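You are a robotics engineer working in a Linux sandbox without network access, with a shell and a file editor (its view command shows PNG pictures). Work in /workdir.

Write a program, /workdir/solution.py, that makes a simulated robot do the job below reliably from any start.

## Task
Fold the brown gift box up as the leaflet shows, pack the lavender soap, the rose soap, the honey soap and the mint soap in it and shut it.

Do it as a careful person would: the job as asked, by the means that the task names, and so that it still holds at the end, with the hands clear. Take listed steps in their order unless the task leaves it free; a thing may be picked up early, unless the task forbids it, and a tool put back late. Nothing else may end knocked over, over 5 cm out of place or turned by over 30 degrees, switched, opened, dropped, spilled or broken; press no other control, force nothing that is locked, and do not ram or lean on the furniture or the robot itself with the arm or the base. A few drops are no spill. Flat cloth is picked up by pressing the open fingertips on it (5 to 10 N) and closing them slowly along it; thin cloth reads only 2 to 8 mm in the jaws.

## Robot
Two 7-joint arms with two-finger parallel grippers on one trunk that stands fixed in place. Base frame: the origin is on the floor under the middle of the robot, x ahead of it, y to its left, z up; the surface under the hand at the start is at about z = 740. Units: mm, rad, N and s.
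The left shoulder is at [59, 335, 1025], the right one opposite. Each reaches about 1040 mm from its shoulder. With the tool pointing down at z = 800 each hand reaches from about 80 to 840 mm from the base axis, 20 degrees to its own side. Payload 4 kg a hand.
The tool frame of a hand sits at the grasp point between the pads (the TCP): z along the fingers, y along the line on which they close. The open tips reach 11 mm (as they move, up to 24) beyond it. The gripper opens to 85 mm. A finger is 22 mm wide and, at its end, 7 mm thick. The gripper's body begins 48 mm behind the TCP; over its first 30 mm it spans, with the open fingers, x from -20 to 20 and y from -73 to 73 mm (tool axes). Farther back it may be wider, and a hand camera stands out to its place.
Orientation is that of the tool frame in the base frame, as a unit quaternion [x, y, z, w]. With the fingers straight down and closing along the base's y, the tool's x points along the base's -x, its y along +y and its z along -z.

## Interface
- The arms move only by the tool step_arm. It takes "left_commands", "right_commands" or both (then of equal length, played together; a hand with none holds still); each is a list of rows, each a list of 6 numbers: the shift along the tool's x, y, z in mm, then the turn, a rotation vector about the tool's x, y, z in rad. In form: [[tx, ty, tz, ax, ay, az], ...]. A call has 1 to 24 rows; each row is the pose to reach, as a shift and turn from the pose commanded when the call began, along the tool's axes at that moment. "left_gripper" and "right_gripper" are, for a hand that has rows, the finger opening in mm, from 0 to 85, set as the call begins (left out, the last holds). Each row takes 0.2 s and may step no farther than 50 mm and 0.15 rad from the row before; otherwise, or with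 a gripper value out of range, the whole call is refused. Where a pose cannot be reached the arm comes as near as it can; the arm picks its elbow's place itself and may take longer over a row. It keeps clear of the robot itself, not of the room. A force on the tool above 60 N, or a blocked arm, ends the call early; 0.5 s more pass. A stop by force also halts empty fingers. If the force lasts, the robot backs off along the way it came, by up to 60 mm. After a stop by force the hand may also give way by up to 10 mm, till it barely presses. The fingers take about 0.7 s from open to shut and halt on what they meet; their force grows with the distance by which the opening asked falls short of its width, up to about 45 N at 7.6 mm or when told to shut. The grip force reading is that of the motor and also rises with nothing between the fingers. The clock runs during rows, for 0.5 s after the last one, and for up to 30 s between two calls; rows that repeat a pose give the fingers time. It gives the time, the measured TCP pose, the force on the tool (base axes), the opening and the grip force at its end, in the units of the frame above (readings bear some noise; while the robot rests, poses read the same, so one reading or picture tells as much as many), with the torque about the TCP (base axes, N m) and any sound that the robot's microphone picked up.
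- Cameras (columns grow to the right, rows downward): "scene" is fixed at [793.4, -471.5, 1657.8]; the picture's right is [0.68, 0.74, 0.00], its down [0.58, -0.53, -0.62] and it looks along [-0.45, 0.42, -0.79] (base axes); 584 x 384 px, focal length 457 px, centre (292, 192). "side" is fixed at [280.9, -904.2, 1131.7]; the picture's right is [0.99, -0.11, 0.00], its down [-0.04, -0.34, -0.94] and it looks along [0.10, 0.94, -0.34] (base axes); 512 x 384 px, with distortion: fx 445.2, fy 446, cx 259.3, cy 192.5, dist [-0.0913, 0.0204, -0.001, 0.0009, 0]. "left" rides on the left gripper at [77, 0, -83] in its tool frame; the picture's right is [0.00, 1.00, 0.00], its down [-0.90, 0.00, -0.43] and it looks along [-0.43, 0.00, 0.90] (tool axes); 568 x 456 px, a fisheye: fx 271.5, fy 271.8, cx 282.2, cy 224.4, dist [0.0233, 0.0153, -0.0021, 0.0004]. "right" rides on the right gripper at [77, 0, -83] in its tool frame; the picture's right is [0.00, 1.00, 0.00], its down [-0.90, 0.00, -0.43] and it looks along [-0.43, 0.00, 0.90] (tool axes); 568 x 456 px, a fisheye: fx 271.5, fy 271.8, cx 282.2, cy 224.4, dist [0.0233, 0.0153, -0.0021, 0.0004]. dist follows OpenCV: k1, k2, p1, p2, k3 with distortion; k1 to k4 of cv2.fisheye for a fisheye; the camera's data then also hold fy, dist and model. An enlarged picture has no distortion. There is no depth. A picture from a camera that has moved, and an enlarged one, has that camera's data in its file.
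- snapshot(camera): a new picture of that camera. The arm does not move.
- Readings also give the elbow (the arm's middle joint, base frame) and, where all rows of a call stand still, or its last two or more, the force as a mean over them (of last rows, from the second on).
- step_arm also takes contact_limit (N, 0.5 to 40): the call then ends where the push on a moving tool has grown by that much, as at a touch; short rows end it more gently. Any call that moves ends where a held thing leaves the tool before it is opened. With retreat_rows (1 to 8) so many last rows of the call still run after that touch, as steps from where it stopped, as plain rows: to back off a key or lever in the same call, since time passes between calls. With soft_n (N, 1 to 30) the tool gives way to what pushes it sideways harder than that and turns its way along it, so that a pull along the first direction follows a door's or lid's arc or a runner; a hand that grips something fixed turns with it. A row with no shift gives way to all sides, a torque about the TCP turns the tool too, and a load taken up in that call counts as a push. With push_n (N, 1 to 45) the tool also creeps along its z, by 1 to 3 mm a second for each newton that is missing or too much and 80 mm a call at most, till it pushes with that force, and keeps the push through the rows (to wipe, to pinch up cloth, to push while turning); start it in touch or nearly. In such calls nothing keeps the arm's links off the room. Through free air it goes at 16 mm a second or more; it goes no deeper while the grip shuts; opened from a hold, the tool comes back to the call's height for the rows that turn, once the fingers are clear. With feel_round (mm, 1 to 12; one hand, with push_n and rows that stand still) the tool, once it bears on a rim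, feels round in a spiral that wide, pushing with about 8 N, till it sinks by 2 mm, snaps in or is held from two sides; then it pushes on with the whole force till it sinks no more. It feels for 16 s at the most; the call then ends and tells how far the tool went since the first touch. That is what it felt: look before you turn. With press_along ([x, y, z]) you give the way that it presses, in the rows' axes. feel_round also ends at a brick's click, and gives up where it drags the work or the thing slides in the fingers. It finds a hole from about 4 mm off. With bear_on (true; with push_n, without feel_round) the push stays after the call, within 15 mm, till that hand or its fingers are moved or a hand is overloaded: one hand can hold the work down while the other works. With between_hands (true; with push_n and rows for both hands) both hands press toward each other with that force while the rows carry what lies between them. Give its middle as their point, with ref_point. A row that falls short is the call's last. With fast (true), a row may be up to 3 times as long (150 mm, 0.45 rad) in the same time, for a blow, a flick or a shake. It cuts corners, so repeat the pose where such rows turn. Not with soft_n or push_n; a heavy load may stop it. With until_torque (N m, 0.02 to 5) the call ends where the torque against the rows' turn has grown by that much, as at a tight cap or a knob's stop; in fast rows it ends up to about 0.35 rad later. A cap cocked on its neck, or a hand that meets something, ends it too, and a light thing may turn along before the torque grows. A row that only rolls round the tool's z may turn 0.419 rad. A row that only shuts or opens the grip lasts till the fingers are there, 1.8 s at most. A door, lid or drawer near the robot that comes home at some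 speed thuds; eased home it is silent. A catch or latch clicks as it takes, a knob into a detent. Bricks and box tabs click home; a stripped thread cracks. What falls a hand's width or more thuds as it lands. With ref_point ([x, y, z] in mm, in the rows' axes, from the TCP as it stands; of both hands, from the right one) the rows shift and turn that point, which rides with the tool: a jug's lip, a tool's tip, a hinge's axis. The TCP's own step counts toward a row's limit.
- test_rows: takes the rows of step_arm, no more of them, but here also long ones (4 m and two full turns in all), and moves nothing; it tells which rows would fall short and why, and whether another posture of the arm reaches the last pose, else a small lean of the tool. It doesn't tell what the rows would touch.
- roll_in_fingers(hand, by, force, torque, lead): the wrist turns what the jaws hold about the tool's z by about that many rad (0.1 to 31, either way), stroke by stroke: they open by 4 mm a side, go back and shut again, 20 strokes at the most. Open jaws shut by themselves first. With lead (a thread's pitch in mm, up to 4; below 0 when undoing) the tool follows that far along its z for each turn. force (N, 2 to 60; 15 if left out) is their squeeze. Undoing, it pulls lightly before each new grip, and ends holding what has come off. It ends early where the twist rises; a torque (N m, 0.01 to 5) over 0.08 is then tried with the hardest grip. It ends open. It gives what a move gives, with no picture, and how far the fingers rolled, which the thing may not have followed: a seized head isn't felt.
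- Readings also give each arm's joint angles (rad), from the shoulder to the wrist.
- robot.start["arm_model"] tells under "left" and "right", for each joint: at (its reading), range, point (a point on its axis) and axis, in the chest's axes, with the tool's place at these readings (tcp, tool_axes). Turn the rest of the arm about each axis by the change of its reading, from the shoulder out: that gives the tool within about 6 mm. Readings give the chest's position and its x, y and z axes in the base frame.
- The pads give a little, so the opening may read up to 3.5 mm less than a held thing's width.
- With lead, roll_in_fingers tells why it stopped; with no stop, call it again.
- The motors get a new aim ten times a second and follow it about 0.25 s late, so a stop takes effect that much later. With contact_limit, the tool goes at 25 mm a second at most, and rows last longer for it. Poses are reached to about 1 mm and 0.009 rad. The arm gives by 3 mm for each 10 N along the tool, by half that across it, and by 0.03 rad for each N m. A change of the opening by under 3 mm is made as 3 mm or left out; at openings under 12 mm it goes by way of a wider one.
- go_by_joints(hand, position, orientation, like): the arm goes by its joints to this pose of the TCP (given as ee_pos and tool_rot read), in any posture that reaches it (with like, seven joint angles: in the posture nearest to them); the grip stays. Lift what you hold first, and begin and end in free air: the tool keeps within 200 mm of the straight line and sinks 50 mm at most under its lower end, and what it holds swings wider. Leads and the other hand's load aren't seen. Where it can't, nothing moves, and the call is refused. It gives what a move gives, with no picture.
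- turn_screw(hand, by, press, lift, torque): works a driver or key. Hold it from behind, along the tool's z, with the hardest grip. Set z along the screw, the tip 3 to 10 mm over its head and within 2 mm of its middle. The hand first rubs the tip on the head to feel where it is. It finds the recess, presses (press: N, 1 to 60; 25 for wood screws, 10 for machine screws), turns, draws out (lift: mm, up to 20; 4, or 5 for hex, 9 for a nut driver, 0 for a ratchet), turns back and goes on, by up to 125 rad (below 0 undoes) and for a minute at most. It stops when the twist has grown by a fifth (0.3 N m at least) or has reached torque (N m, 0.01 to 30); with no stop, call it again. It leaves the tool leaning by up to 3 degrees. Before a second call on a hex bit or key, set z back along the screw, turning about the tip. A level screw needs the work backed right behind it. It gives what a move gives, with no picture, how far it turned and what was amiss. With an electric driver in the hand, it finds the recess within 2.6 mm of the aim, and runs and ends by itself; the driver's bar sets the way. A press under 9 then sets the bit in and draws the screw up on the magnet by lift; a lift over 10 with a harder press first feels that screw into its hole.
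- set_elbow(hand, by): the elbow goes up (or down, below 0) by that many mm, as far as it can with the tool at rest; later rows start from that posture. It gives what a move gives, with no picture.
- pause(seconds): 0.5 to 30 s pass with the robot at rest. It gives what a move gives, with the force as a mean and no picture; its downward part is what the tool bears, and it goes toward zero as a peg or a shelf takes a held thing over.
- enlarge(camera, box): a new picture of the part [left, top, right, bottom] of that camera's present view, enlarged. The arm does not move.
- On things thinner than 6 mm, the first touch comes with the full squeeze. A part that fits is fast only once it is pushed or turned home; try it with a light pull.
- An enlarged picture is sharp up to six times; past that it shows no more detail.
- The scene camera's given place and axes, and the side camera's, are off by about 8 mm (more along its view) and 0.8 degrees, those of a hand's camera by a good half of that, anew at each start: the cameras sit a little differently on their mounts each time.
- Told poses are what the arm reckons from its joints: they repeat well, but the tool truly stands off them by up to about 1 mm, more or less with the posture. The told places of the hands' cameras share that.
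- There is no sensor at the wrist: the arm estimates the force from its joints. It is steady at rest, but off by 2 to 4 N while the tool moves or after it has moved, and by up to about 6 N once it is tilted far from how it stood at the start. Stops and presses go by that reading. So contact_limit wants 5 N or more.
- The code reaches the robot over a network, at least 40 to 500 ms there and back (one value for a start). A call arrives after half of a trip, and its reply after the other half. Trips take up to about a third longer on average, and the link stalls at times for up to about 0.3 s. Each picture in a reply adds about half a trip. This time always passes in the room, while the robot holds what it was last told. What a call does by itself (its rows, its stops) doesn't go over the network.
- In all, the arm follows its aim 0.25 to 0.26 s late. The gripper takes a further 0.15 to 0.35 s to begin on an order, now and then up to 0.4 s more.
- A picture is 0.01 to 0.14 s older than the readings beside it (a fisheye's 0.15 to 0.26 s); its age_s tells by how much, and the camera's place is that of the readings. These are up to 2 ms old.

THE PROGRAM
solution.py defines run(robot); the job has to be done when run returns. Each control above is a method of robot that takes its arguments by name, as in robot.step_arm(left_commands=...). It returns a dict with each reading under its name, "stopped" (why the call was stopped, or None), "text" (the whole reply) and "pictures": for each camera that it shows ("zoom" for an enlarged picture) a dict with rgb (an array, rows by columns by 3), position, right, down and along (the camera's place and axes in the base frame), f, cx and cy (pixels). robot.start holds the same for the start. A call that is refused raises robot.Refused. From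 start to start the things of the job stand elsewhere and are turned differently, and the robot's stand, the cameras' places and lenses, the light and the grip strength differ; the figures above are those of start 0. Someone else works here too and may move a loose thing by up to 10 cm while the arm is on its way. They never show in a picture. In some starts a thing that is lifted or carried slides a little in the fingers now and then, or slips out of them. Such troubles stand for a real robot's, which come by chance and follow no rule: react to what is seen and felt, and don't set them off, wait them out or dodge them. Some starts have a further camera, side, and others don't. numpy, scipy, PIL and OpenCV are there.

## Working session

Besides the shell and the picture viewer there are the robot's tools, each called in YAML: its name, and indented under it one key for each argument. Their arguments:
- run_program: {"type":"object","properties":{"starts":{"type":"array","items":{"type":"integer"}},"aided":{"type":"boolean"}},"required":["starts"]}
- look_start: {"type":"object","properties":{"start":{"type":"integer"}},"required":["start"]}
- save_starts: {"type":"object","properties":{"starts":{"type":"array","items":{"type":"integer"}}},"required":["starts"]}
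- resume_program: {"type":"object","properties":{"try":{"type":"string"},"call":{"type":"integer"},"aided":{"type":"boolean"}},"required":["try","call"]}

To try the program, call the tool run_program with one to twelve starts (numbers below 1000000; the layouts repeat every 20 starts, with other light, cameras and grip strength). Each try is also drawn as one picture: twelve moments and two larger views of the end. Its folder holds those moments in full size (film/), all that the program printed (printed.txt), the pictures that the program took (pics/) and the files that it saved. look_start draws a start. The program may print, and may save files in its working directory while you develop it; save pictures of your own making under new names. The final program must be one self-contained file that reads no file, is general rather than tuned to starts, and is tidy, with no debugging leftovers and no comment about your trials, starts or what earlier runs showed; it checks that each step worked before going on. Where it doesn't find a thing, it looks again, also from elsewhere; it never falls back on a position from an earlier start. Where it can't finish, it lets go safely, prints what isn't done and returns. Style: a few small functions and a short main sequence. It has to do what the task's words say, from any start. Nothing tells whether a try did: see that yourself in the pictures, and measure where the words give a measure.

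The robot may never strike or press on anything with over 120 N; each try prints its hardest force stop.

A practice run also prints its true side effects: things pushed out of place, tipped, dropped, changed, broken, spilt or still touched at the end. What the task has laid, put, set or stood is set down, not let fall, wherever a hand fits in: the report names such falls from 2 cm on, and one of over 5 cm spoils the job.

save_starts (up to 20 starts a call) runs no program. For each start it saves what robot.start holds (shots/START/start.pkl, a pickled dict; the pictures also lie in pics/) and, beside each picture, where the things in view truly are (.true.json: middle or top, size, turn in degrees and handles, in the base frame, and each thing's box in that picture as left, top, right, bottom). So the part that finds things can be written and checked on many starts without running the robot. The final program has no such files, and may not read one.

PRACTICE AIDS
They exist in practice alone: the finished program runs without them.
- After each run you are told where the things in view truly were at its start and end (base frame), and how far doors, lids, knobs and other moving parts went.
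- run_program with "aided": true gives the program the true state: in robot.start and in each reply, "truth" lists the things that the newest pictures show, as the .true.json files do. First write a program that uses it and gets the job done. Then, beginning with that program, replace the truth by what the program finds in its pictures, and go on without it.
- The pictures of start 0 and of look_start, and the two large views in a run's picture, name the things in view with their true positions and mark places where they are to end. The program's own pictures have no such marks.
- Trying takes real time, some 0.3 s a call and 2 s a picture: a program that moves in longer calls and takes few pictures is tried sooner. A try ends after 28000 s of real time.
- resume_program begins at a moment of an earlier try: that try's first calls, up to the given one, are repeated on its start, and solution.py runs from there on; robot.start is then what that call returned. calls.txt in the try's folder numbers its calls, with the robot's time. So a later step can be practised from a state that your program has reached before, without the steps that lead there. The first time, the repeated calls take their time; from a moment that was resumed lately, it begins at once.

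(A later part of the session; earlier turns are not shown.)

```bash
cd /workdir && cat src/p1.py
```

```text
"""Fold the flat gift box, pack the four soaps in it and shut it.

Lengths are in mm and angles in degrees. The box's own frame has its origin on the table under the
middle of the bottom panel, x towards the robot, y towards the lid and z up.
"""
import re
from copy import deepcopy
from functools import partial

import cv2
import numpy as np
from scipy.ndimage import distance_transform_edt, map_coordinates
from scipy.optimize import least_squares
from scipy.spatial import KDTree
from scipy.spatial.transform import Rotation

TABLE = 740.0
UP = np.array([0.0, 0.0, 1.0])
SPIN = {"left": 1, "right": -1}  # the side of each hand, and the way that its wrist unwinds
LAST_TURN = 283  # the wrist's stop lies just beyond this
SIDES = {"near": 1, "far": -1}  # the sign of x at the two sides of the box
BARE, CARD = 0.08, 0.17  # the redness below which a pixel is table, and above which it is card
SOAP_SEEN = 0.14  # the least score of a true match
SOAPS = {  # redness, blueness and brightness relative to the table, and how much they vary
    "lavender": ((0.27, 0.36, 0.0), (0.1, 0.1, 0.3)),
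    "rose": ((0.36, 0.13, 0.15), (0.09, 0.08, 0.3)),
    "honey": ((0.22, -0.5, 0.27), (0.09, 0.13, 0.3)),
    "mint": ((-0.03, -0.09, 0.27), (0.05, 0.04, 0.2))}
SLOTS = dict(zip(SOAPS, ((28.5, -30), (28.5, 33), (-28.5, -30), (-28.5, 33))))  # where they go in the box


class Failed(Exception):
    """A step did not work."""


# ---------------------------------------------------------------- the arms

def cos_sin(angle):
    return np.array([np.cos(np.radians(angle)), np.sin(np.radians(angle))])


def other_hand(hand):
    return "right" if hand == "left" else "left"


def tip_reach(gap):
    """How far the fingertips reach beyond the TCP at this opening."""
    return np.sqrt(57.5 ** 2 - (gap / 2 - 5.5) ** 2) - 33


def rotation(hand, pose):
    """The tool's rotation at a pose [x, y, z, turn, tilt about x, tilt about y] of the base frame.

    Untilted, the fingers point down; the camera faces the robot at turn 0 and its own side at 270.
    """
    tilt = Rotation.from_rotvec([*pose[4:], 0], degrees=True)
    return tilt * Rotation.from_euler("z", SPIN[hand] * pose[3], degrees=True) * Rotation.from_quat([0, 1, 0, 0])


def upright(x, y, height, turn=270):
    return np.array([x, y, TABLE + height, turn, 0, 0])


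class Arms:
    """Moves the two hands from pose to pose."""

    def __init__(self, robot):
        self.robot = robot
        self.reading = robot.start
        self.aim = {hand: self.pose(hand) for hand in SPIN}
        self.clicks = 0
        self.mount = {hand: np.zeros(6) for hand in SPIN}  # how far each camera is off its told place

    def pose(self, hand):
        """The measured pose; the last joint tells how far the wrist is wound up."""
        tool = Rotation.from_quat(self.reading[hand + "_tool_rot"])
        tilt = Rotation.align_vectors(tool.apply(UP), -UP)[0]
        x, y, _ = (tilt.inv() * tool).apply([-1, 0, 0])
        turn = SPIN[hand] * np.degrees(np.arctan2(y, x))
        turn += 360 * round((150 - np.degrees(self.reading[hand + "_joint angles"][6]) - turn) / 360)
        return np.r_[self.reading[hand + "_ee_pos"], turn, tilt.as_rotvec(degrees=True)[:2]]

    def push(self, hand):
        """How hard the hand bears down."""
        return self.reading[hand + "_ft_force"][2]

    def drag(self, hand):
        """How hard it pushes sideways."""
        return np.linalg.norm(self.reading[hand + "_ft_force"][:2])

    def gap(self, hand):
        return self.reading[hand + "_finger_gap"]

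    def holds_card(self, hand):
        return 1 < self.gap(hand) < 12

    def rows(self, hand, way, step):
        """Cut a way into poses that lie a step apart at the most."""
        poses = []
        for start, end in zip([self.aim[hand], *way], way):
            change = end - start
            steps = max(np.linalg.norm(change[:3]) / step, np.linalg.norm(change[3:]) / 8.2, 1)
            poses += list(np.linspace(start, end, int(np.ceil(steps)) + 1)[1:])
        return poses

    def play(self, rows, options):
        """One call of step_arm; gives the reason if it was stopped."""
        for hand, poses in rows.items():
            back = rotation(hand, self.aim[hand]).inv()
            options[hand + "_commands"] = [
                np.r_[back.apply(p[:3] - self.aim[hand][:3]), (back * rotation(hand, p)).as_rotvec()].tolist()
                for p in poses]
        self.reading = self.robot.step_arm(**options)
        self.clicks += self.reading["text"].count("click")
        for hand in SPIN:
            if self.reading["stopped"] or hand + " hand out of reach" in self.reading["text"]:
                self.aim[hand] = self.pose(hand)
            elif hand in rows:
                self.aim[hand] = rows[hand][-1]
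        return self.reading["stopped"]

    def move(self, ways, step=40, grip=None, **limits):
        """Move one hand or both along their ways; raises Failed where they meet something hard."""
        rows = {hand: self.rows(hand, way, step) for hand, way in ways.items()}
        count = max(map(len, rows.values()))
        rows = {hand: poses + poses[-1:] * (count - len(poses)) for hand, poses in rows.items()}
        idle = {hand: [aim] for hand, aim in self.aim.items() if hand not in ways}
        options = {hand + "_gripper": float(grip) for hand in ways if grip is not None} | limits
        stop = self.play({hand: poses[:24] for hand, poses in rows.items()}, options)
        done = 24
        if stop and "left the tool" not in stop:
            raise Failed(stop)
        if stop:  # whatever slips off the fingers stops both arms: take both ways up again
            done = int(re.search(r"row (\d+)", stop)[1]) - 1
            if idle:
                self.move(idle, 8)
        if done < count:
            self.move({hand: poses[done:] for hand, poses in rows.items()}, step + 1, **limits)

    def go(self, hand, *way, **options):
        self.move({hand: list(way)}, **options)

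    def grip(self, hand, gap, pose=None, rows=3):
        self.go(hand, *[self.aim[hand] if pose is None else pose] * rows, grip=gap)

    def touch(self, hand, pose):
        """Move towards a pose until the hand meets something; gives how far short of it the hand stands."""
        self.play({hand: self.rows(hand, [pose], 6)}, {"contact_limit": 12})
        return np.linalg.norm(self.aim[hand][:3] - pose[:3])

    def above(self, hand, height=110):
        """The hand's pose, raised to this height if it is lower."""
        pose = self.aim[hand].copy()
        pose[2] = max(pose[2], TABLE + height)
        return pose

    def wait(self, seconds):
        self.robot.pause(seconds=seconds)

    def view(self, hand):
        self.wait(0.6)  # for the arm to settle
        return View(self.robot.snapshot(camera=hand)["pictures"][hand], self.mount[hand])
```

```bash
cd /workdir && cat src/p3.py
```

```text
def look_round(arms):
    """Yields pictures of the whole table from both hands; each further round adds some from elsewhere."""
    views = []
    for x in (470, 410, 530):
        for y, height, turn in ((180, 280, 60), (190, 280, 165), (300, 300, 270)):
            arms.move({hand: [upright(x, side * y, height, turn)] for hand, side in SPIN.items()})
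            views += [arms.view(hand) for hand in SPIN]
        yield views


def survey(arms):
    """Find the blank and the soaps, and calibrate the cameras on the blank."""
    for views in look_round(arms):
        x, y, turn = search_box(Box("left", (500, 0, 0)), views[-6:], range(-90, 270, 3))
        box = Box("left", (x, y, turn)) if turn < 90 else Box("right", (x, y, turn - 180))
        if fit_box(box, views[-6:], list(arms.mount.values())):
            table = Table(views, box)
            if len(table.soaps) == len(SOAPS):
                return box, table
    raise Failed("the blank or a soap is not in sight")


def locate(arms, box, hand, y, height=170):
    """Look at the box from above this y of its own, and update its place."""
    last = box.place.copy()
    for x, higher in ((0, 0), (30, 60), (-30, 110)):
        arms.go(hand, arms.above(hand, 130), box.pose(hand, (x, y, height + higher)))
        view = arms.view(hand)
        if fit_box(box, [view]):
            return view
        box.place = last.copy()
        box.place = search_box(box, [view], range(-45, 46, 3)) + last * [0, 0, 1]
        if fit_box(box, [view]):
            return view
        box.place = last.copy()
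    raise Failed("the box is not to be made out")


# ---------------------------------------------------------------- folding

def stand_by(arms, box, hand, y):
    arms.go(hand, arms.above(hand, 150), box.pose(hand, (0, y, 150)))


def hold(arms, box, hand, point, lean, look_from):
    """Pin the card to the table with one hand's shut fingers, and look where it lies now with the other."""
    other = other_hand(hand)

    def at(z):
        return box.pose(hand, (*point, z), (0, lean * box.end(hand)))

    stand_by(arms, box, other, look_from)
    arms.go(hand, arms.above(hand), at(110), grip=0)
    arms.go(hand, at(30), at(12), step=20)
    arms.go(hand, at(-8), step=5)
    arms.go(hand, at(-8 - np.clip(35 - arms.push(hand), 0, 16) / 2), step=5)
    spot = box.world([*point, 0])
    locate(arms, box, other, look_from)
    if np.linalg.norm(box.world([*point, 0]) - spot) > 20:
        raise Failed("the box has moved")


def let_go(arms, hand):
    pose = arms.aim[hand]
    arms.go(hand, pose + [0, 0, 30, 0, 0, 0], step=6)
    arms.go(hand, arms.above(hand, 130), step=25)


def pry(arms, hand, at, width, gap):
    """Lift a flat panel off the table by the friction of a finger on its edge, far enough to stay up a little."""
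    at = partial(at, lean=8 if gap else 2, gap=gap)
    z = -2.3 - 1.4 * (at(1, 0) - at(0, 0))[0]  # the springy arm rises as it pulls, and sinks as it pushes
    arms.go(hand, at(width + 9, 110), at(width + 9, 12), grip=gap)
    arms.go(hand, at(width + 9, z), step=5)
    for u in width - np.arange(13, 32, 3):
        arms.go(hand, at(u, z), step=5)
        if arms.drag(hand) > 18:
            break
    arc = [(u, z) + (cos_sin(angle) - (1, 0)) * (width - 13, width - 6) for angle in range(10, 61, 10)]
    arms.go(hand, *[at(*point) for point in arc], step=9)
    arms.go(hand, at(*arc[-1] + (20, 0)), at(width + 16, width / 2), at(width + 16, width + 20), step=10)
    arms.grip(hand, 0, at(width + 16, 110), 1)


def crease(arms, hand, at, width, peak, bulge, seconds):
    """Get behind a lifted panel and fold it over to the peak angle, from which it springs back part way."""
    def arc(angle):
        c, s = cos_sin(angle)
        off = bulge * np.clip((135 - angle) / 50, 0, 1)  # the fingers' backs are thicker than their tips
        if angle < 75:
            return at(width * c + off - 5, max(width * s - 15, 2))
        return at((width - 10) * c + (1.5 + off) * s, 2 + (width - 10) * s - 1.5 * c)

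    arms.go(hand, at(width + 16, 20), at(width + 12, 2), step=15)
    arms.go(hand, *map(arc, [20, 30, 45, 60, *range(80, peak - 5, 15), peak]), step=8)
    if seconds:
        arms.wait(seconds)
    arms.go(hand, *map(arc, range(peak - 15, 80, -15)), at(36, width - 7), at(40, 110), step=12)


def side_hand(box):
    """The hand for a side wall: the one that can turn with a skewed blank, else the one that has more elbow room."""
    _, y, skew = box.place
    return "right" if (skew if abs(skew) > 10 else y) > 0 else "left"


def fold_side(arms, box, side):
    hand = side_hand(box) if side == "near" else box.back
    holder, end = other_hand(hand), box.end(hand)
    hold(arms, box, holder, (0, -12 * end), 26, 130 * end)
    at = box.across(hand, side + " side")
    arms.go(hand, at(60, 120, v=60 * end))
    pry(arms, hand, at, 51.5, 40)
    box.bend({side + " side": 20})
    locate(arms, box, hand, 130 * end)
    arms.go(hand, at(60, 120, v=60 * end))
    v, sway = (35, 3) if side == "near" else (45, 15)
    crease(arms, hand, partial(at, lean=3, v=v * end, sway=sway * end), 51.5, 137, 6, 8)
    box.bend({side + " side": 79})
    let_go(arms, holder)
    check(box, locate(arms, box, hand, 130 * end), {side + " side": 55})


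def grip_side(arms, hand, pose):
    arms.grip(hand, 0, pose, 5)
    if not arms.holds_card(hand):
        raise Failed("the side wall is not between the fingers")


def release_side(arms, hand):
    arms.grip(hand, 30)
    arms.go(hand, arms.aim[hand] + np.r_[rotation(hand, arms.aim[hand]).apply([0, 0, -110]), 0, 0, 0], step=25)


def work_place(box, table):
    """Where both hands reach the whole blank, clear of the table's edge and of what stands behind."""
    nearest = max(table.edge + 146, 420)
    for x in np.linspace(max(nearest, 450), nearest, 7):
        goal = Box(box.front, (x, SPIN[box.front] * np.interp(x, (420, 520), (70, -10)), 0))
        if table.room(goal.footprint()).min() > 55:
            break
    return goal


def slide_way(box, goal):
    """First straighten the blank and draw it in, then shift it along the table."""
    stops = [box.place, [goal.place[0], box.place[1], goal.place[2]], goal.place]
    return [Box(box.front, place) for a, b in zip(stops, stops[1:]) for place in np.linspace(a, b, 5)]


def slide(arms, box, table):
    goal = work_place(box, table)
    clear_way(arms, table, slide_way(box, goal))
    hand = side_hand(box)
    end = box.end(hand)
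    stand_by(arms, box, other_hand(hand), -230 * end)
    locate(arms, box, hand, 130 * end)
    arms.go(hand, box.pose(hand, (84, 0, 110), (8, 0), 45), grip=45)
    arms.go(hand, box.pose(hand, (81, 0, 26), (8, 0), 45), step=20)
    grip_side(arms, hand, box.pose(hand, (80.5, 0, 24), (8, 0)))
    way = slide_way(box, goal)
    arms.move({hand: [step.pose(hand, (80.5, 0, 24), (8, 0)) for step in way],
               other_hand(hand): [step.pose(other_hand(hand), (0, -230 * end, 150)) for step in way]}, 12)
    box.place = goal.place.copy()
    release_side(arms, hand)
    locate(arms, box, hand, 130 * end)
    if np.any(np.abs(box.place - goal.place) > (10, 20, 4)):
        raise Failed("the blank did not follow")


def fold_ear(arms, box, side, end):
    """Sweep an ear inwards with one finger; a back ear is also pinched, as nothing else will hold it in."""
    hand, x = box.back if end == "back" else box.front, SIDES[side]
    y = box.end(hand)
    hold(arms, box, other_hand(hand), (0, -12 if y > 0 else 25), 26 if y > 0 else 20, 130 if y > 0 else -95)

    def at(u, v, z, gap=70):
        return box.pose(hand, (x * u, y * v, z), (0, 5 * y), gap, edge=(-x * gap / 2, 0))

    arms.go(hand, at(118, 112, 120, 0), at(118, 112, 18, 0), grip=0, step=30)
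    arms.go(hand, at(95, 112, 18, 0), step=20)
    arms.grip(hand, 70, at(60, 112, 20), 4)
    arms.go(hand, at(47, 102, 20), at(44, 88, 20), at(48, 62, 20), step=10)
    if end == "back":
        arms.grip(hand, 9, at(70, 62, 18, 9), 6)
        arms.wait(5)
        arms.grip(hand, 40, at(60, 62, 20, 40))
        arms.go(hand, at(60, 62, 120, 40), step=30)
    else:
        arms.go(hand, at(52, 58, 20), at(48, 62, 20), at(44, 88, 20), at(47, 102, 20), at(58, 118, 20), step=10)
        arms.go(hand, at(60, 120, 120))
    box.bend({f"{side} {end} ear": 100 if end == "back" else 72, side + " side": 73})
    let_go(arms, other_hand(hand))
    check(box, locate(arms, box, hand, 130 if y > 0 else -95), {f"{side} {end} ear": 15})


def fold_front(arms, box):
    """Raise the front wall, roll its top and the inner wall over the ears, and click the tabs home."""
    hand, holder = box.front, box.back
    stand_by(arms, box, hand, -170)
    locate(arms, box, holder, 130)
    at = partial(box.across(hand, "front wall", edge=False), lean=0)

    def wall(x, z, lean, y=35, sway=28, gap=0):
        return box.pose(holder, (x, y, z), (lean, sway), gap)

    arms.go(hand, at(130, 110, lean=35), at(127, 9, lean=35), grip=0)
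    arms.go(holder, wall(95, 110, 14, gap=45), grip=45)
    arms.go(holder, wall(88, 45, 14, gap=45), wall(82, 26, 14, gap=45), step=20)
    grip_side(arms, holder, wall(81.5, 22, 14))
    arms.go(holder, wall(81.5, 46.5, 14, sway=32.8), step=6)  # tips the blank, so that a finger gets under its end
    arms.go(hand, at(99, 8, lean=35), step=10)
    arms.go(holder, wall(81.5, 22, 14), wall(83, 14, 20), step=6)
    arms.go(hand, *[at(*radius * cos_sin(angle), lean=lean)
                    for angle, radius, lean in ((15, 99, 35), (30, 98, 35), (50, 96, 28), (68, 94, 15))], step=10)
    arms.go(holder, wall(76.5, 14, 0), step=6)
    arms.go(hand, at(10, 92), at(-12, 86), at(-30, 75), at(-36, 54), step=6)
    for _ in range(4):  # the far ear wedges under the wall's top unless it is let off a few times
        for _ in range(3):
            arms.go(hand, at(-38, 48), step=6)
            arms.go(hand, at(-38, 64), at(-38, 54), step=20)
        arms.go(hand, at(-42, 42), step=6)
        if arms.push(hand) < 14:
            break
    else:
        raise Failed("the front wall's top does not go over the ears")
    arms.go(hand, at(-46, 34), at(-44, 25), at(-37, 16), at(-30, 12, lean=-3), step=6)
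    clicks = arms.clicks
    for push, seat in ((24, 44), (30, 42), (34, 40)):
        arms.go(hand, at(-31, 9, lean=-5, v=30), step=8)
        arms.move({hand: [at(push - 31, 9 + push / 10, lean=-5, v=30)],
                   holder: [wall(76.5, 14, 0, y=35 + 0.8 * push)]}, 4)
        arms.move({hand: [at(-30, 12, lean=-5, v=30)], holder: [wall(76.5, 14, 0)]}, 6)
        arms.go(hand, at(-30, 80, v=30), at(-5, 80), at(-5, 60), step=12)
        arms.go(hand, at(-5, seat), step=4)
        arms.go(hand, at(-5, 80), step=12)
        if arms.clicks > clicks:
            break
        arms.go(hand, at(-45, 80), at(-45, 20), step=12)
    else:
        raise Failed("the tabs do not click home")
    release_side(arms, holder)
    stand_by(arms, box, hand, -170)
    box.bend({"front wall": 90, "wall top": 90, "inner wall": 90, "near side": 90, "far side": 90}, loose=False)
    box.bend({"near front ear": 90, "far front ear": 90})
    locate(arms, box, holder, 130)


def raise_back(arms, box, length, top):
    """With the front hand on the side wall, get under the end of the lid and push the back wall upright."""
    hand, holder = box.back, box.front
    at = box.across(hand, "back wall")

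    def wall(y, z, lean=-32, gap=0):
        return box.pose(holder, (76.5, y, z), (0, lean), gap)

    arms.move({hand: [arms.above(hand, 150), at(270, 150, 20), at(265, 16, 35)]}, grip=0)
    arms.go(holder, arms.above(holder), wall(-82, 110, gap=34), grip=34)
    arms.go(holder, wall(-33, 32, gap=34), step=20)
    grip_side(arms, holder, wall(-32, 30))
    arms.go(holder, wall(-38.7, 39, -43), step=5)  # tips the box on its front edge
    arms.go(hand, at(length - 14, 16, 35), step=12)
    arms.go(holder, wall(-32, 28), step=5)
    arc = [at(*(length - 14) * cos_sin(angle), lean)
           for angle, lean in ((15, 36), (30, 42), (45, 48), (60, 42), (75, 32), (top, 22))]
    arms.go(hand, *arc, step=12)
    return at, arc


def fold_back_wall(arms, box):
    """Crease the back wall, which won't stay up before the lid is shut, and lay the lid down again to work on."""
    box.bend({"back wall": 0})
    stand_by(arms, box, box.front, -170)
    locate(arms, box, box.back, 130)
    at, arc = raise_back(arms, box, 246.5, 96)
    box.bend({"back wall": 80})
    check(box, arms.view(box.back), {"back wall": 0})
    arms.go(box.back, *arc[-2:0:-1], at(255, 145, 35), at(200, 235, 15), step=25)
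    arms.go(box.back, at(110, 200), at(115, 130), step=25)
    arms.go(box.back, at(100, 50), at(70, 12), at(70, -1), step=10)
    arms.wait(10)
    let_go(arms, box.back)
    release_side(arms, box.front)


def hold_lid(arms, box, x):
    """The lid is held flat, which tips the tray back a little; so only the lid's part tells the box's place."""
    box.bend({"back wall": 0}, loose=False)
    box.bend({"front wall": 90, "near side": 90, "far side": 90})
    hold(arms, box, box.front, (x, 190), 26, 270)


def fold_flap(arms, box):
    """The flap is creased lightly: pressing on the inner wall is what keeps the lid shut."""
    hold_lid(arms, box, 0)
    at = box.across(box.back, "flap")
    pry(arms, box.back, at, 43, 0)
    box.bend({"flap": 20})
    locate(arms, box, box.back, 270)
    arms.go(box.back, at(60, 120))
    crease(arms, box.back, partial(at, lean=8), 42.4, 100, 0, 0)
    box.bend({"flap": 48})
    check(box, locate(arms, box, box.back, 270), {"flap": 20})
    box.bend({"flap": 48}, loose=False)
    let_go(arms, box.front)


def fold_wing(arms, box, side):
    """The wings are creased to stand just over upright, so that they go in between the side walls."""
    hold_lid(arms, box, -25 * SIDES[side])
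    at = box.across(box.back, side + " wing")
    arms.go(box.back, at(60, 120, v=90))
    pry(arms, box.back, at, 43.5, 40)
    box.bend({side + " wing": 20})
    locate(arms, box, box.back, 270)
    arms.go(box.back, at(60, 120, v=90))
    crease(arms, box.back, partial(at, lean=5, v=35, sway=5 if side == "near" else 18), 43.5, 163, 6, 8)
    box.bend({side + " wing": 96})
    check(box, locate(arms, box, box.back, 270), {side + " wing": 72})
    box.bend({side + " wing": 96}, loose=False)
    let_go(arms, box.front)


def locate_tray(arms, box):
    box.loose = PANELS.keys() - {"bottom", "near side", "far side", "front wall", "wall top"}
    stand_by(arms, box, box.back, 230)
    return locate(arms, box, box.front, 20)


def shut_lid(arms, box):
    """Swing the lid over, then tuck its flap in behind the inner wall and press it home."""
    hand, pusher = box.front, box.back
    box.bend({"back wall": 10, "lid": 0})
    locate_tray(arms, box)
    at, _ = raise_back(arms, box, 204, 89)

    def behind_lid(angle, radius, lean):
        c, s = cos_sin(90 + angle)
        return at(radius * c + 1.5 * s, 52.5 + radius * s - 1.5 * c, lean)

    def on_flap(y, z, lean=0):
        return box.pose(hand, (0, y, z), (0, lean), 64, 180, (0, -32))

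    def on_lid(z):
        return box.pose(hand, (0, -50, z), turn=180)

    arms.go(pusher, behind_lid(15, 128, 25), behind_lid(33, 128, 25), step=10)
    release_side(arms, hand)
    arms.go(hand, box.pose(hand, (0, -200, 190), turn=180), grip=64)
    arms.go(pusher, behind_lid(50, 115, 25), behind_lid(62, 90, 30), step=8)
    arms.go(hand, on_flap(-125, 160, -15), on_flap(-122, 112, -12))
    arms.go(hand, on_flap(-115, 100, -8), step=8)
    arms.go(pusher, at(30, 110, 30), at(25, 42, 25), step=20)
    arms.go(pusher, at(-4, 42, 25), step=6)
    arms.go(hand, on_flap(-100, 98, -4), on_flap(-88, 92), on_flap(-78, 87), on_flap(-70, 84), on_flap(-66, 83),
            on_flap(-68, 70, -6), on_flap(-71, 60, -10), step=6)
    arms.go(hand, on_flap(-85, 62, -10), on_flap(-90, 130), step=10)
    arms.go(hand, on_lid(130), on_lid(130), on_lid(95), grip=0)
    arms.go(hand, on_lid(50), step=5)
    arms.wait(8)
    arms.go(hand, on_lid(130), step=10)
    arms.go(pusher, at(25, 42, 25), at(30, 130, 25), step=10)
    box.bend({"back wall": 90, "lid": 90, "flap": 90})
    check(box, locate_tray(arms, box), {"back wall": 0, "lid": 0})
    stand_by(arms, box, hand, -230)
    check(box, locate(arms, box, pusher, 60), {"lid": 78})


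# ---------------------------------------------------------------- the soaps

def reach(hand, pose):
    """How far the wrist is from the shoulder."""
    wrist = pose[:3] - rotation(hand, pose).apply([0, 0, 310])
    return np.linalg.norm(wrist - [59, 335 * SPIN[hand], 1025])


def soap_pose(hand, x, y, height, turn, lean):
    """Fingertips at this height over a point, leaning about the line on which they close."""
    tilt = rotation(hand, upright(x, y, 0, turn)).apply([0, lean, 0])
    pose = np.r_[x, y, TABLE + height, turn, tilt[:2]]
    return pose - np.r_[rotation(hand, pose).apply([0, 0, tip_reach(40)]), 0, 0, 0]


def distance(points, others):
    """From each point to the nearest of the others."""
    return KDTree(others).query(points)[0]


def choose_grasp(table, name):
    """The (hand, turn, lean, width) that suits the soap's place best; upright and across its width if possible."""
    x, y, direction = table.soaps[name]
    hand = "left" if y > 0 else "right"
    others = [soap[:2] for other, soap in table.soaps.items() if other != name]
    walls = table.box.footprint(above=12)
    options = []
    for quarter in range(4):
        turn = (SPIN[hand] * direction + 90 * quarter + 40) % 360 - 40
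        for lean in (0, -10, 10, -20, 20):
            width, pose = 55 if quarter % 2 else 40, soap_pose(hand, x, y, 9, turn, lean)
            spots = pose[:3] + rotation(hand, pose).apply([[0, 55, -60], [0, -55, -60], [85, 0, -100], [0, 0, -250]])
            fingers = [x, y] + rotation(hand, pose).apply([[0, width / 2 + 18, 0], [0, -width / 2 - 18, 0]])[:, :2]
            lacks = [*((25, 25, 35, 65) - table.room(spots)), reach(hand, pose) - 715, 280 - reach(hand, pose),
                     *(45 - distance(fingers, others)), *(25 - distance(fingers, walls)), 2 * (abs(turn - 165) - 115)]
            options.append((np.maximum(lacks, 0).sum() + abs(lean) / 2 + (width - 40) / 2 + abs(turn - 200) / 100,
                            hand, turn, lean, width))
    return min(options)[1:]


def travel(arms, hand, pose, **options):
    """Go over to a pose along the table's near part, away from what stands at the back."""
    start = arms.above(hand, pose[2] - TABLE)
    corner = (start + pose) / 2
    corner[:2] = (start[0], pose[1]) if start[0] < pose[0] else (pose[0], start[1])
    corner[2] = start[2]
    arms.go(hand, start, corner, pose, **options)


def spread_hands(arms):
    for hand, side in SPIN.items():
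        travel(arms, hand, upright(450, 280 * side, 150))


def seek_soap(arms, name):
    """Look for a lost soap on the whole table."""
    spread_hands(arms)
    for views in look_round(arms):
        score, *place = find_soap(name, views, table_grid(2.5, height=19))
        if score > SOAP_SEEN:
            return place
    raise Failed(f"the {name} soap is not in sight")


def approach_soap(arms, table, name):
    """Look at the soap from right above, until it lies where it was last seen; gives the grasp."""
    for _ in range(5):
        hand, turn, lean, width = choose_grasp(table, name)
        x, y, _ = table.soaps[name]
        spread_hands(arms)
        travel(arms, hand, soap_pose(hand, x, y, 120, turn, lean), grip=85)
        arms.go(hand, soap_pose(hand, x, y, 75, turn, lean))
        grid = table_grid(1.25, (x - 150, x + 150), (y - 150, y + 150), 19)
        score, *place = find_soap(name, [arms.view(hand)], grid)
        table.soaps[name] = np.array(place if score > SOAP_SEEN else seek_soap(arms, name))
        if score > SOAP_SEEN and np.linalg.norm(table.soaps[name][:2] - (x, y)) < 15:
            return hand, turn + (SPIN[hand] * place[2] - turn + 45) % 90 - 45, lean, width
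    raise Failed(f"the {name} soap is not to be made out")


def pick_soap(arms, table, name):
    hand, turn, lean, width = grasp = approach_soap(arms, table, name)
    at = partial(soap_pose, hand, *table.soaps[name][:2], turn=turn, lean=lean)
    arms.go(hand, at(45), at(32), grip=width + 24, step=15)
    if arms.touch(hand, at(9)) > 4:
        raise Failed(f"the fingers do not get round the {name} soap")
    arms.grip(hand, width - 4, rows=5)
    if abs(arms.gap(hand) - width) > 2:
        arms.grip(hand, width + 24, rows=5)
        raise Failed(f"the {name} soap is not in the fingers")
    arms.go(hand, at(120), step=25)
    return grasp


def lower_soap(arms, hand, at, width, name):
    """Bring the held soap down along the poses at(height of its underside); gives the height where it rests."""
    travel(arms, hand, at(111), step=30)
    arms.go(hand, at(60), step=25)
    if arms.gap(hand) < width - 2:
        raise Failed(f"the {name} soap slipped out of the fingers")
    return arms.touch(hand, at(0.5))


def release_soap(arms, hand, at, width):
    arms.grip(hand, width + 7)
    arms.go(hand, at(50), step=15)
    arms.go(hand, at(111))


def park_soap(arms, table, name, grasp, boxes):
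    """Set the held soap down on the nearest free spot that is in easy reach and out of the blank's way."""
    hand, _, lean, width = grasp
    spots = table.grid[::3, ::3, :2].reshape(-1, 2)
    others = [soap[:2] for other, soap in table.soaps.items() if other != name]
    far = np.linalg.norm(spots - [59, 335 * SPIN[hand]], axis=1)
    lacks = [110 - distance(spots, np.vstack([box.footprint() for box in boxes])), 105 - distance(spots, others),
             130 - table.room(spots), table.edge + 50 - spots[:, 0], far - 600, 350 - far,
             np.abs(spots[:, 1] - SPIN[hand] * 320) - 200]
    x, y = spots[np.argmin(np.maximum(lacks, 0).sum(axis=0) + distance(spots, [table.soaps[name][:2]]) / 20)]

    def at(z):
        return soap_pose(hand, x, y, 9 + z, 180, lean)

    lower_soap(arms, hand, at, width, name)
    release_soap(arms, hand, at, width)
    table.soaps[name] = np.array([x, y, 0 if width == 40 else 90])


def clear_way(arms, table, boxes):
    """Move the soaps that lie too near the blank at any of these places."""
    for name in SOAPS:
        if distance(table.soaps[name][:2], np.vstack([box.footprint() for box in boxes])) < 85:
            park_soap(arms, table, name, pick_soap(arms, table, name), boxes)


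def pack_soap(arms, box, table, name):
    """A soap that can't be taken upright and across its width is first set down where it can."""
    hand, _, lean, width = grasp = pick_soap(arms, table, name)
    if lean or width != 40:
        park_soap(arms, table, name, grasp, [box])
        hand, _, lean, width = grasp = pick_soap(arms, table, name)

    def at(z):
        return box.pose(hand, (*SLOTS[name], 12 + z), gap=40)

    if lean or width != 40 or lower_soap(arms, hand, at, width, name) > 14:
        park_soap(arms, table, name, grasp, [box])
        raise Failed(f"the {name} soap does not go into its place")
    release_soap(arms, hand, at, width)
    table.soaps[name] = np.r_[box.world([*SLOTS[name], 0])[:2], box.place[2] + 90]


def pack_soaps(arms, box, table):
    """Bring the soaps one by one, until the camera sees each at its place."""
    for _ in range(len(SOAPS) + 1):
        view = locate_tray(arms, box)
        missing = [name for name in SOAPS if not is_packed(box, view, name)]
        if not missing:
            return
        pack_soap(arms, box, table, missing[0])
    raise Failed(f"the {missing[0]} soap does not stay in its place")
```

```bash
cd /workdir && cat src/p2.py; cat src/p4.py; cat dev/ed.py dev/mk.sh
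```

```text
# ---------------------------------------------------------------- the box

def mirrored(*half):
    """An outline that is the same on both sides of x = 0."""
    return np.vstack([half, np.multiply(half, (-1, 1))[::-1]])


def strip(x, y0, y1):
    return mirrored((x, y0), (x, y1))


def cut_blank():
    """Each panel of the flat blank: its parent, a point of its crease, the way out from there, its outline."""
    panels = {
        "bottom": (None, (0, 0), (0, 0), strip(76.5, -81.6, 81.5)),
        "front wall": ("bottom", (0, -81.6), (0, -1), strip(78, -81.6, -132.8)),
        "wall top": ("front wall", (0, -132.8), (0, -1), strip(73.5, -132.8, -139.6)),
        "inner wall": ("wall top", (0, -139.6), (0, -1), mirrored(
            (73.6, -139.6), (71.2, -188.4), (59, -188.4), (57, -191.7), (27, -191.7), (25, -188.4))),
        "back wall": ("bottom", (0, 81.5), (0, 1), strip(76.5, 81.5, 132.5)),
        "lid": ("back wall", (0, 132.5), (0, 1), strip(72.5, 132.5, 285.6)),
        "flap": ("lid", (0, 285.6), (0, 1), mirrored((67.3, 285.6), (55.8, 328.7)))}
    wall = [(76.5, -78.3), (127.8, -78.3), (127.8, 78.2), (76.5, 78.2)]
    front_ear = [(79.4, -78.3), (125.7, -78.3), (125.7, -118), (115.7, -138.4), (79.4, -138.4)]
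    back_ear = [(80, 78.2), (125.7, 78.2), (125.7, 116), (116, 136.5), (80, 136.5)]
    wing = [(72, 139.5), (80, 140.5), (90, 147), (101, 159), (109, 173), (115.3, 187), (115.3, 262.3), (72, 280)]
    for side, x in SIDES.items():
        panels[side + " side"] = ("bottom", (76.5 * x, 0), (x, 0), np.multiply(wall, (x, 1)))
        panels[side + " front ear"] = (side + " side", (0, -78.3), (0, -1), np.multiply(front_ear, (x, 1)))
        panels[side + " back ear"] = (side + " side", (0, 78.2), (0, 1), np.multiply(back_ear, (x, 1)))
        panels[side + " wing"] = ("lid", (72 * x, 205), (x, 0), np.multiply(wing, (x, 1)))
    return panels


PANELS = cut_blank()


class Box:
    """Where the box lies (x, y and skew), how far it is folded, and which hand works at which end."""

    def __init__(self, front, place):
        self.front, self.back = front, other_hand(front)
        self.place = np.array(place, float)
        self.angles = dict.fromkeys(PANELS, 0.0)
        self.loose = set()  # panels whose angle is only known roughly

    def bend(self, angles, loose=True):
        self.angles |= angles
        self.loose = self.loose | angles.keys() if loose else self.loose - angles.keys()

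    def sure(self, panel="bottom"):
        """The panels whose place is known exactly."""
        below = [self.sure(child) for child in PANELS if PANELS[child][0] == panel]
        return set() if panel in self.loose else {panel}.union(*below)

    def axes(self):
        c, s = cos_sin(self.place[2])
        return np.array([[-c, -s, 0], np.multiply([s, -c, 0], SPIN[self.front]), UP])

    def world(self, points):
        return np.asarray(points) @ self.axes() + [*self.place[:2], TABLE]

    def local(self, points):
        return (np.asarray(points) - [*self.place[:2], TABLE]) @ self.axes().T

    def end(self, hand):
        """The sign of y at this hand's end of the box."""
        return 1 if hand == self.back else -1

    def pose(self, hand, point, lean=(0, 0), gap=0, turn=270, edge=(0, 0)):
        """The pose that brings the fingertips, or a spot off their middle by edge, to a point of the box's frame."""
        x, y, _ = self.axes()
        about_y, about_x = Rotation.from_rotvec([np.cross(UP, x) * lean[0], np.cross(UP, y) * lean[1]], degrees=True)
        leaning = about_y * about_x
        tilt = Rotation.align_vectors(leaning.apply(UP), UP)[0]
        turn += SPIN[hand] * (self.place[2] + (tilt.inv() * leaning).as_rotvec(degrees=True)[2])
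        tcp = self.world(point) - leaning.apply([*edge, -tip_reach(gap)] @ self.axes())
        return np.r_[tcp, min(turn, LAST_TURN), tilt.as_rotvec(degrees=True)[:2]]

    def across(self, hand, panel, edge=True):
        """Poses of the fingers across a panel's crease: u out from it, z up, v along it."""
        crease, out = map(np.array, PANELS[panel][1:3])
        along = np.abs(out[::-1])

        def at(u, z, lean=2, v=0, sway=0, gap=0):
            point = [*(crease + u * out + v * along), z]
            face = gap / 2 if gap else np.multiply((-6.3, -11), edge)  # the outer pad, or the shut fingers' flank
            return self.pose(hand, point, lean * out + sway * along, gap, edge=out * face)
        return at

    def rim(self, panel):
        """Points round a panel, on its two faces, as it is folded now."""
        corners = np.array(PANELS[panel][3], float)
        ring = np.vstack([np.linspace(a, b, int(np.linalg.norm(b - a) / 5) + 1, endpoint=False)
                          for a, b in zip(corners, np.roll(corners, -1, axis=0))])
        points = np.vstack([np.c_[ring, np.full(len(ring), z)] for z in (0, 3)])
        while panel:
            parent, crease, out, _ = PANELS[panel]
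            fold = Rotation.from_rotvec(np.cross([*out, 0], UP) * self.angles[panel], degrees=True)
            points = fold.apply(points - [*crease, 1.5]) + [*crease, 1.5]
            panel = parent
        return points.reshape(2, -1, 3)

    def footprint(self, above=-9):
        """The x and y of the points round all panels that stand above this height."""
        points = np.vstack([self.rim(panel)[0] for panel in PANELS])
        return self.world(points[points[:, 2] > above])[:, :2]


# ---------------------------------------------------------------- seeing

class View:
    """A hand camera's picture; its colours are redness, blueness and brightness, relative to the table's."""

    def __init__(self, picture, mount):
        self.picture, self.mount = picture, mount
        red, green, blue = cv2.split(np.log(cv2.GaussianBlur(picture["rgb"].astype(np.float32), (0, 0), 0.8) + 1))
        colours = np.dstack([red - green, blue - green, green])
        lit = green > np.log(45)
        ahead = colours[:290][lit[:290]]  # the fingers fill the rows below
        table = np.median(ahead[ahead[:, 0] < np.percentile(ahead[:, 0], 8) + 0.07], axis=0)
        self.colours = np.where(lit[..., None], colours - table, np.nan)

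    def pixels(self, points):
        p = self.picture
        rays = (points.reshape(-1, 3) - p["position"]) @ np.transpose([p["right"], p["down"], p["along"]])
        x, y, z = Rotation.from_rotvec(self.mount[3:], degrees=True).apply(rays - self.mount[:3]).T
        off = np.hypot(x, y) + 1e-9
        angle = np.arctan2(off, z)
        scale = angle * np.polyval([*p["dist"][::-1], 1], angle ** 2) / off
        return np.c_[p["cx"] + p["f"] * scale * x, p["cy"] + p["fy"] * scale * y].reshape(*points.shape[:-1], 2)

    def colour(self, pixels, channel=0):
        """NaN where the picture is dark or ends."""
        return map_coordinates(self.colours[..., channel], pixels.T[::-1], order=1, cval=np.nan).T


def table_grid(cell, x=(150, 950), y=(-650, 650), height=0):
    xs, ys = np.meshgrid(np.arange(*x, cell), np.arange(*y, cell), indexing="ij")
    return np.dstack([xs, ys, np.full(xs.shape, TABLE + height)])


def covered(box, view):
    """The pixels that the box takes up."""
    cover = np.zeros(view.colours.shape[:2], np.uint8)
    for panel in PANELS:
        for face in view.pixels(box.world(box.rim(panel))):
            cv2.fillPoly(cover, [np.round(face * 8).astype(np.int32)], 1, shift=3)
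    return cover


def silhouette(box, view):
    """The points of the sure panels' rims that stand against the table: in the box's frame, in the picture,
    and their outward directions there."""
    found = []
    for panel in sorted(box.sure()):
        rim = box.rim(panel)
        faces = view.pixels(box.world(rim))
        middle = faces.mean(axis=0)
        outward = (np.roll(middle, 1, axis=0) - np.roll(middle, -1, axis=0))[:, ::-1] * [1, -1]
        outward *= np.sign(np.sum(outward * (middle - middle.mean(axis=0))))
        outward /= np.linalg.norm(outward, axis=1, keepdims=True) + 1e-9
        outer = np.argmax(np.sum(faces * outward, axis=2), axis=0), np.arange(len(middle))
        found.append(np.c_[rim[outer], faces[outer], outward])
    cover = covered(box, view)
    points, pixels, outward = np.split(np.vstack(found), [3, 5], axis=1)
    clear = sum(map_coordinates(cover, (pixels + d * outward).T[::-1], order=0, cval=1) for d in (3, 7)) == 0
    return points[clear], pixels[clear], outward[clear]


def card_edges(box, view, reach):
    """Where card meets table in the picture, within reach pixels of the rims of the panels that are not loose."""
    points, pixels, outward = silhouette(box, view)
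    shifts = np.arange(-reach - 3, reach + 3.1, 0.25)
    red = view.colour(pixels[:, None] + shifts[:, None] * outward[:, None])
    inside, outside = red[:, :-24], red[:, 24:]
    crossing = (inside > CARD) & (outside < BARE) & (red[:, 12:-12] > (inside + outside) / 2)
    last = crossing.shape[1] - 1 - np.argmax(crossing[:, ::-1], axis=1)
    seen = crossing.any(axis=1) & ~crossing[:, -1]
    return points[seen], (pixels + (shifts[last + 12, None] + 0.125) * outward)[seen], outward[seen]


def fit_box(box, views, mounts=()):
    """Fit the box's place, and these camera mounts, to the card's edges; tells whether they pin it down."""
    def misses(values):
        box.place = values[:3].copy()
        for mount, part in zip(mounts, values[3:].reshape(-1, 6)):
            mount[:] = part
        return np.concatenate([np.sum((view.pixels(box.world(points)) - pixels) * outward, axis=1)
                               for view, (points, pixels, outward) in zip(views, edges)]
                              + [mount / [4, 4, 8, 0.4, 0.4, 0.4] for mount in mounts] + [(values[:3] - start) / 30])

    start = box.place.copy()
    for reach in (18, 12, 6, 3):
        edges = [card_edges(box, view, reach) for view in views]
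        fit = least_squares(misses, np.concatenate([box.place, *mounts]), loss="cauchy", f_scale=reach / 5)
        misses(fit.x)
    doubt = np.sqrt(np.diag(np.linalg.inv(fit.jac[:, :3].T @ fit.jac[:, :3])))
    return doubt.max() < 1.5 and min(card_share(box, view) for view in views) > 0.88


def card_share(box, view):
    """How much of the box's outline is card rather than table, just inside its edge."""
    _, pixels, outward = silhouette(box, view)
    red = view.colour(pixels - 3 * outward)
    return (np.sum(red > CARD) + 1) / (np.sum(red > CARD) + np.sum(red < BARE) + 1)


def check(box, view, short):
    """Raise Failed unless the table shows where these panels would be if they stood at these lesser angles."""
    probe = deepcopy(box)
    probe.bend(short)
    red = view.colours[covered(probe, view) > cv2.dilate(covered(box, view), np.ones((7, 7), np.uint8)), 0]
    if np.sum(red > CARD) >= np.sum(red < BARE):
        raise Failed(f"the {min(short)} is not folded far enough")


def is_packed(box, view, name):
    """Whether the soap's white band, which is bluer than card, shows at its place in the box."""
    band = box.world([(*np.add(SLOTS[name], (x, y)), 22) for x in range(-12, 13, 2) for y in range(-6, 7, 2)])
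    return np.mean(view.colour(view.pixels(band), 1) > -0.06) > 0.5


def best_match(chart, grid, shapes, turns):
    """The best (score, x, y, turn) for weighted polygons on a chart of the table."""
    cell = grid[1, 0, 0] - grid[0, 0, 0]
    half = int(max(np.linalg.norm(corners, axis=1).max() for corners, _ in shapes) / cell) + 1
    padded = np.pad(chart.astype(np.float32), half)
    matches = []
    for turn in turns:
        c, s = cos_sin(turn)
        pattern = np.zeros((2 * half + 1,) * 2, np.float32)
        for corners, weight in shapes:
            cv2.fillPoly(pattern, [np.round((corners @ [[s, c], [c, -s]] / cell + half) * 8).astype(np.int32)], weight,
                         shift=3)
        pattern /= np.where(pattern > 0, pattern[pattern > 0].sum(), -pattern[pattern < 0].sum())
        _, score, _, (column, row) = cv2.minMaxLoc(cv2.matchTemplate(padded, pattern, cv2.TM_CCORR))
        matches.append((score, *grid[row, column, :2], turn))
    return max(matches)


def search_box(box, views, turns):
    """Roughly where the box lies and by how much it is turned from its last skew, from its outline alone."""
    grid = table_grid(4)
    red = np.array([view.colour(view.pixels(grid)) for view in views])
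    chart = np.where((red < BARE).any(axis=0), -1, (red > CARD).any(axis=0))
    eye = views[0].picture["position"]
    rims = [box.world(box.rim(panel)[0]) for panel in PANELS]
    shadows = [(eye + (rim - eye) * (eye[2] - TABLE) / (eye[2] - rim[:, 2:]))[:, :2] - box.place[:2] for rim in rims]
    margins = [(shadow + 16 * cos_sin(way), -1) for shadow in shadows for way in range(0, 360, 45)]
    return best_match(chart, grid, margins + [(shadow, 1) for shadow in shadows], turns)[1:]


def find_soap(name, views, grid):
    """The best (score, x, y, direction of its length) for a soap: two coloured ends and a white band."""
    colour, spread = SOAPS[name]
    likeness = []
    for view in views:
        colours = np.dstack([view.colour(view.pixels(grid), channel) for channel in range(3)])
        table = np.where(colours[..., :1] < CARD, np.clip(colours * 200 + 128.5, 0, 255), 128).astype(np.uint8)
        around = cv2.medianBlur(table, int(55 / (grid[1, 0, 0] - grid[0, 0, 0])) * 2 + 1) / 200 - 0.64
        likeness.append(np.exp(-np.sum(((colours - around - colour) / spread) ** 2, axis=2) / 2))
    chart = np.nansum(likeness, axis=0) / np.maximum(np.isfinite(likeness).sum(axis=0), 1)
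    shapes = [(strip(x, -y, y), weight) for x, y, weight in ((37, 29, -1), (27, 19.5, 1), (9, 19.5, -2))]
    return best_match(chart, grid, shapes, range(0, 180, 3))


class Table:
    """What lies round the box: the table's near edge, things that the hands must avoid, and the soaps."""

    def __init__(self, views, box):
        self.box, self.grid = box, table_grid(4)
        found = {name: find_soap(name, views, table_grid(2.5, height=19)) for name in SOAPS}
        self.soaps = {name: np.array(match[1:]) for name, match in found.items() if match[0] > SOAP_SEEN}
        free = (np.array([view.colour(view.pixels(self.grid)) for view in views]) < BARE).any(axis=0)
        free = cv2.morphologyEx(free.astype(np.uint8), cv2.MORPH_OPEN, np.ones((5, 5), np.uint8)) > 0
        self.edge = np.median(self.grid[np.argmax(free, axis=0), 0, 0])
        flat = box.local(self.grid)[..., :2]
        for _, _, _, corners in PANELS.values():
            free |= np.all((flat > np.min(corners, axis=0) - 9) & (flat < np.max(corners, axis=0) + 9), axis=2)
        for soap in self.soaps.values():
            free |= np.linalg.norm(self.grid[..., :2] - soap[:2], axis=2) < 44
        free = cv2.morphologyEx(free.astype(np.uint8), cv2.MORPH_CLOSE, np.ones((7, 7), np.uint8)) > 0
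        self.distance = 4 * distance_transform_edt(free | (self.grid[..., 0] < self.edge + 60))

    def room(self, points):
        """How far these points are from anything that is not box or soap."""
        cells = (np.asarray(points)[..., :2] - self.grid[0, 0, :2]) / 4
        return map_coordinates(self.distance, cells.T, order=1, mode="nearest").T



# ---------------------------------------------------------------- the job

def withdraw(arms):
    """Let go of the card, and lift both hands."""
    for hand in filter(arms.holds_card, SPIN):
        release_side(arms, hand)
    arms.move({hand: [arms.above(hand, 130)] for hand in SPIN}, 25)


def attempt(arms, step, *args):
    for left in reversed(range(5)):
        try:
            return step(arms, *args)
        except Failed as trouble:
            print(f"{step.__name__}: {trouble}")
            withdraw(arms)
            if not left:
                raise


def job(arms):
    box, table = survey(arms)
    attempt(arms, clear_way, table, slide_way(box, work_place(box, table)))
    attempt(arms, fold_side, box, "near")
    attempt(arms, slide, box, table)
    attempt(arms, fold_side, box, "far")
    for end in ("back", "front"):
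        for side in ("far", "near"):
            attempt(arms, fold_ear, box, side, end)
    attempt(arms, fold_front, box)
    attempt(arms, fold_back_wall, box)
    attempt(arms, fold_flap, box)
    for side in SIDES:
        attempt(arms, fold_wing, box, side)
    attempt(arms, pack_soaps, box, table)
    attempt(arms, shut_lid, box)
    spread_hands(arms)


def run(robot):
    arms = Arms(robot)
    try:
        job(arms)
    except (Failed, robot.Refused) as trouble:
        print("not done:", trouble)
def sub(f,a,b,n=1):
    s=open(f).read(); assert s.count(a)>=1,(f,a); assert n==0 or s.count(a)==n,(f,a,s.count(a)); open(f,'w').write(s.replace(a,b))
p1,p2,p3,p4=[f'/workdir/src/p{i}.py' for i in(1,2,3,4)]
cd /workdir; cat src/p1.py src/p2.py src/p3.py src/p4.py > final.py; cat final.py dev/wrap.py $1 > solution.py; python -c "import solution" && wc -l final.py
```

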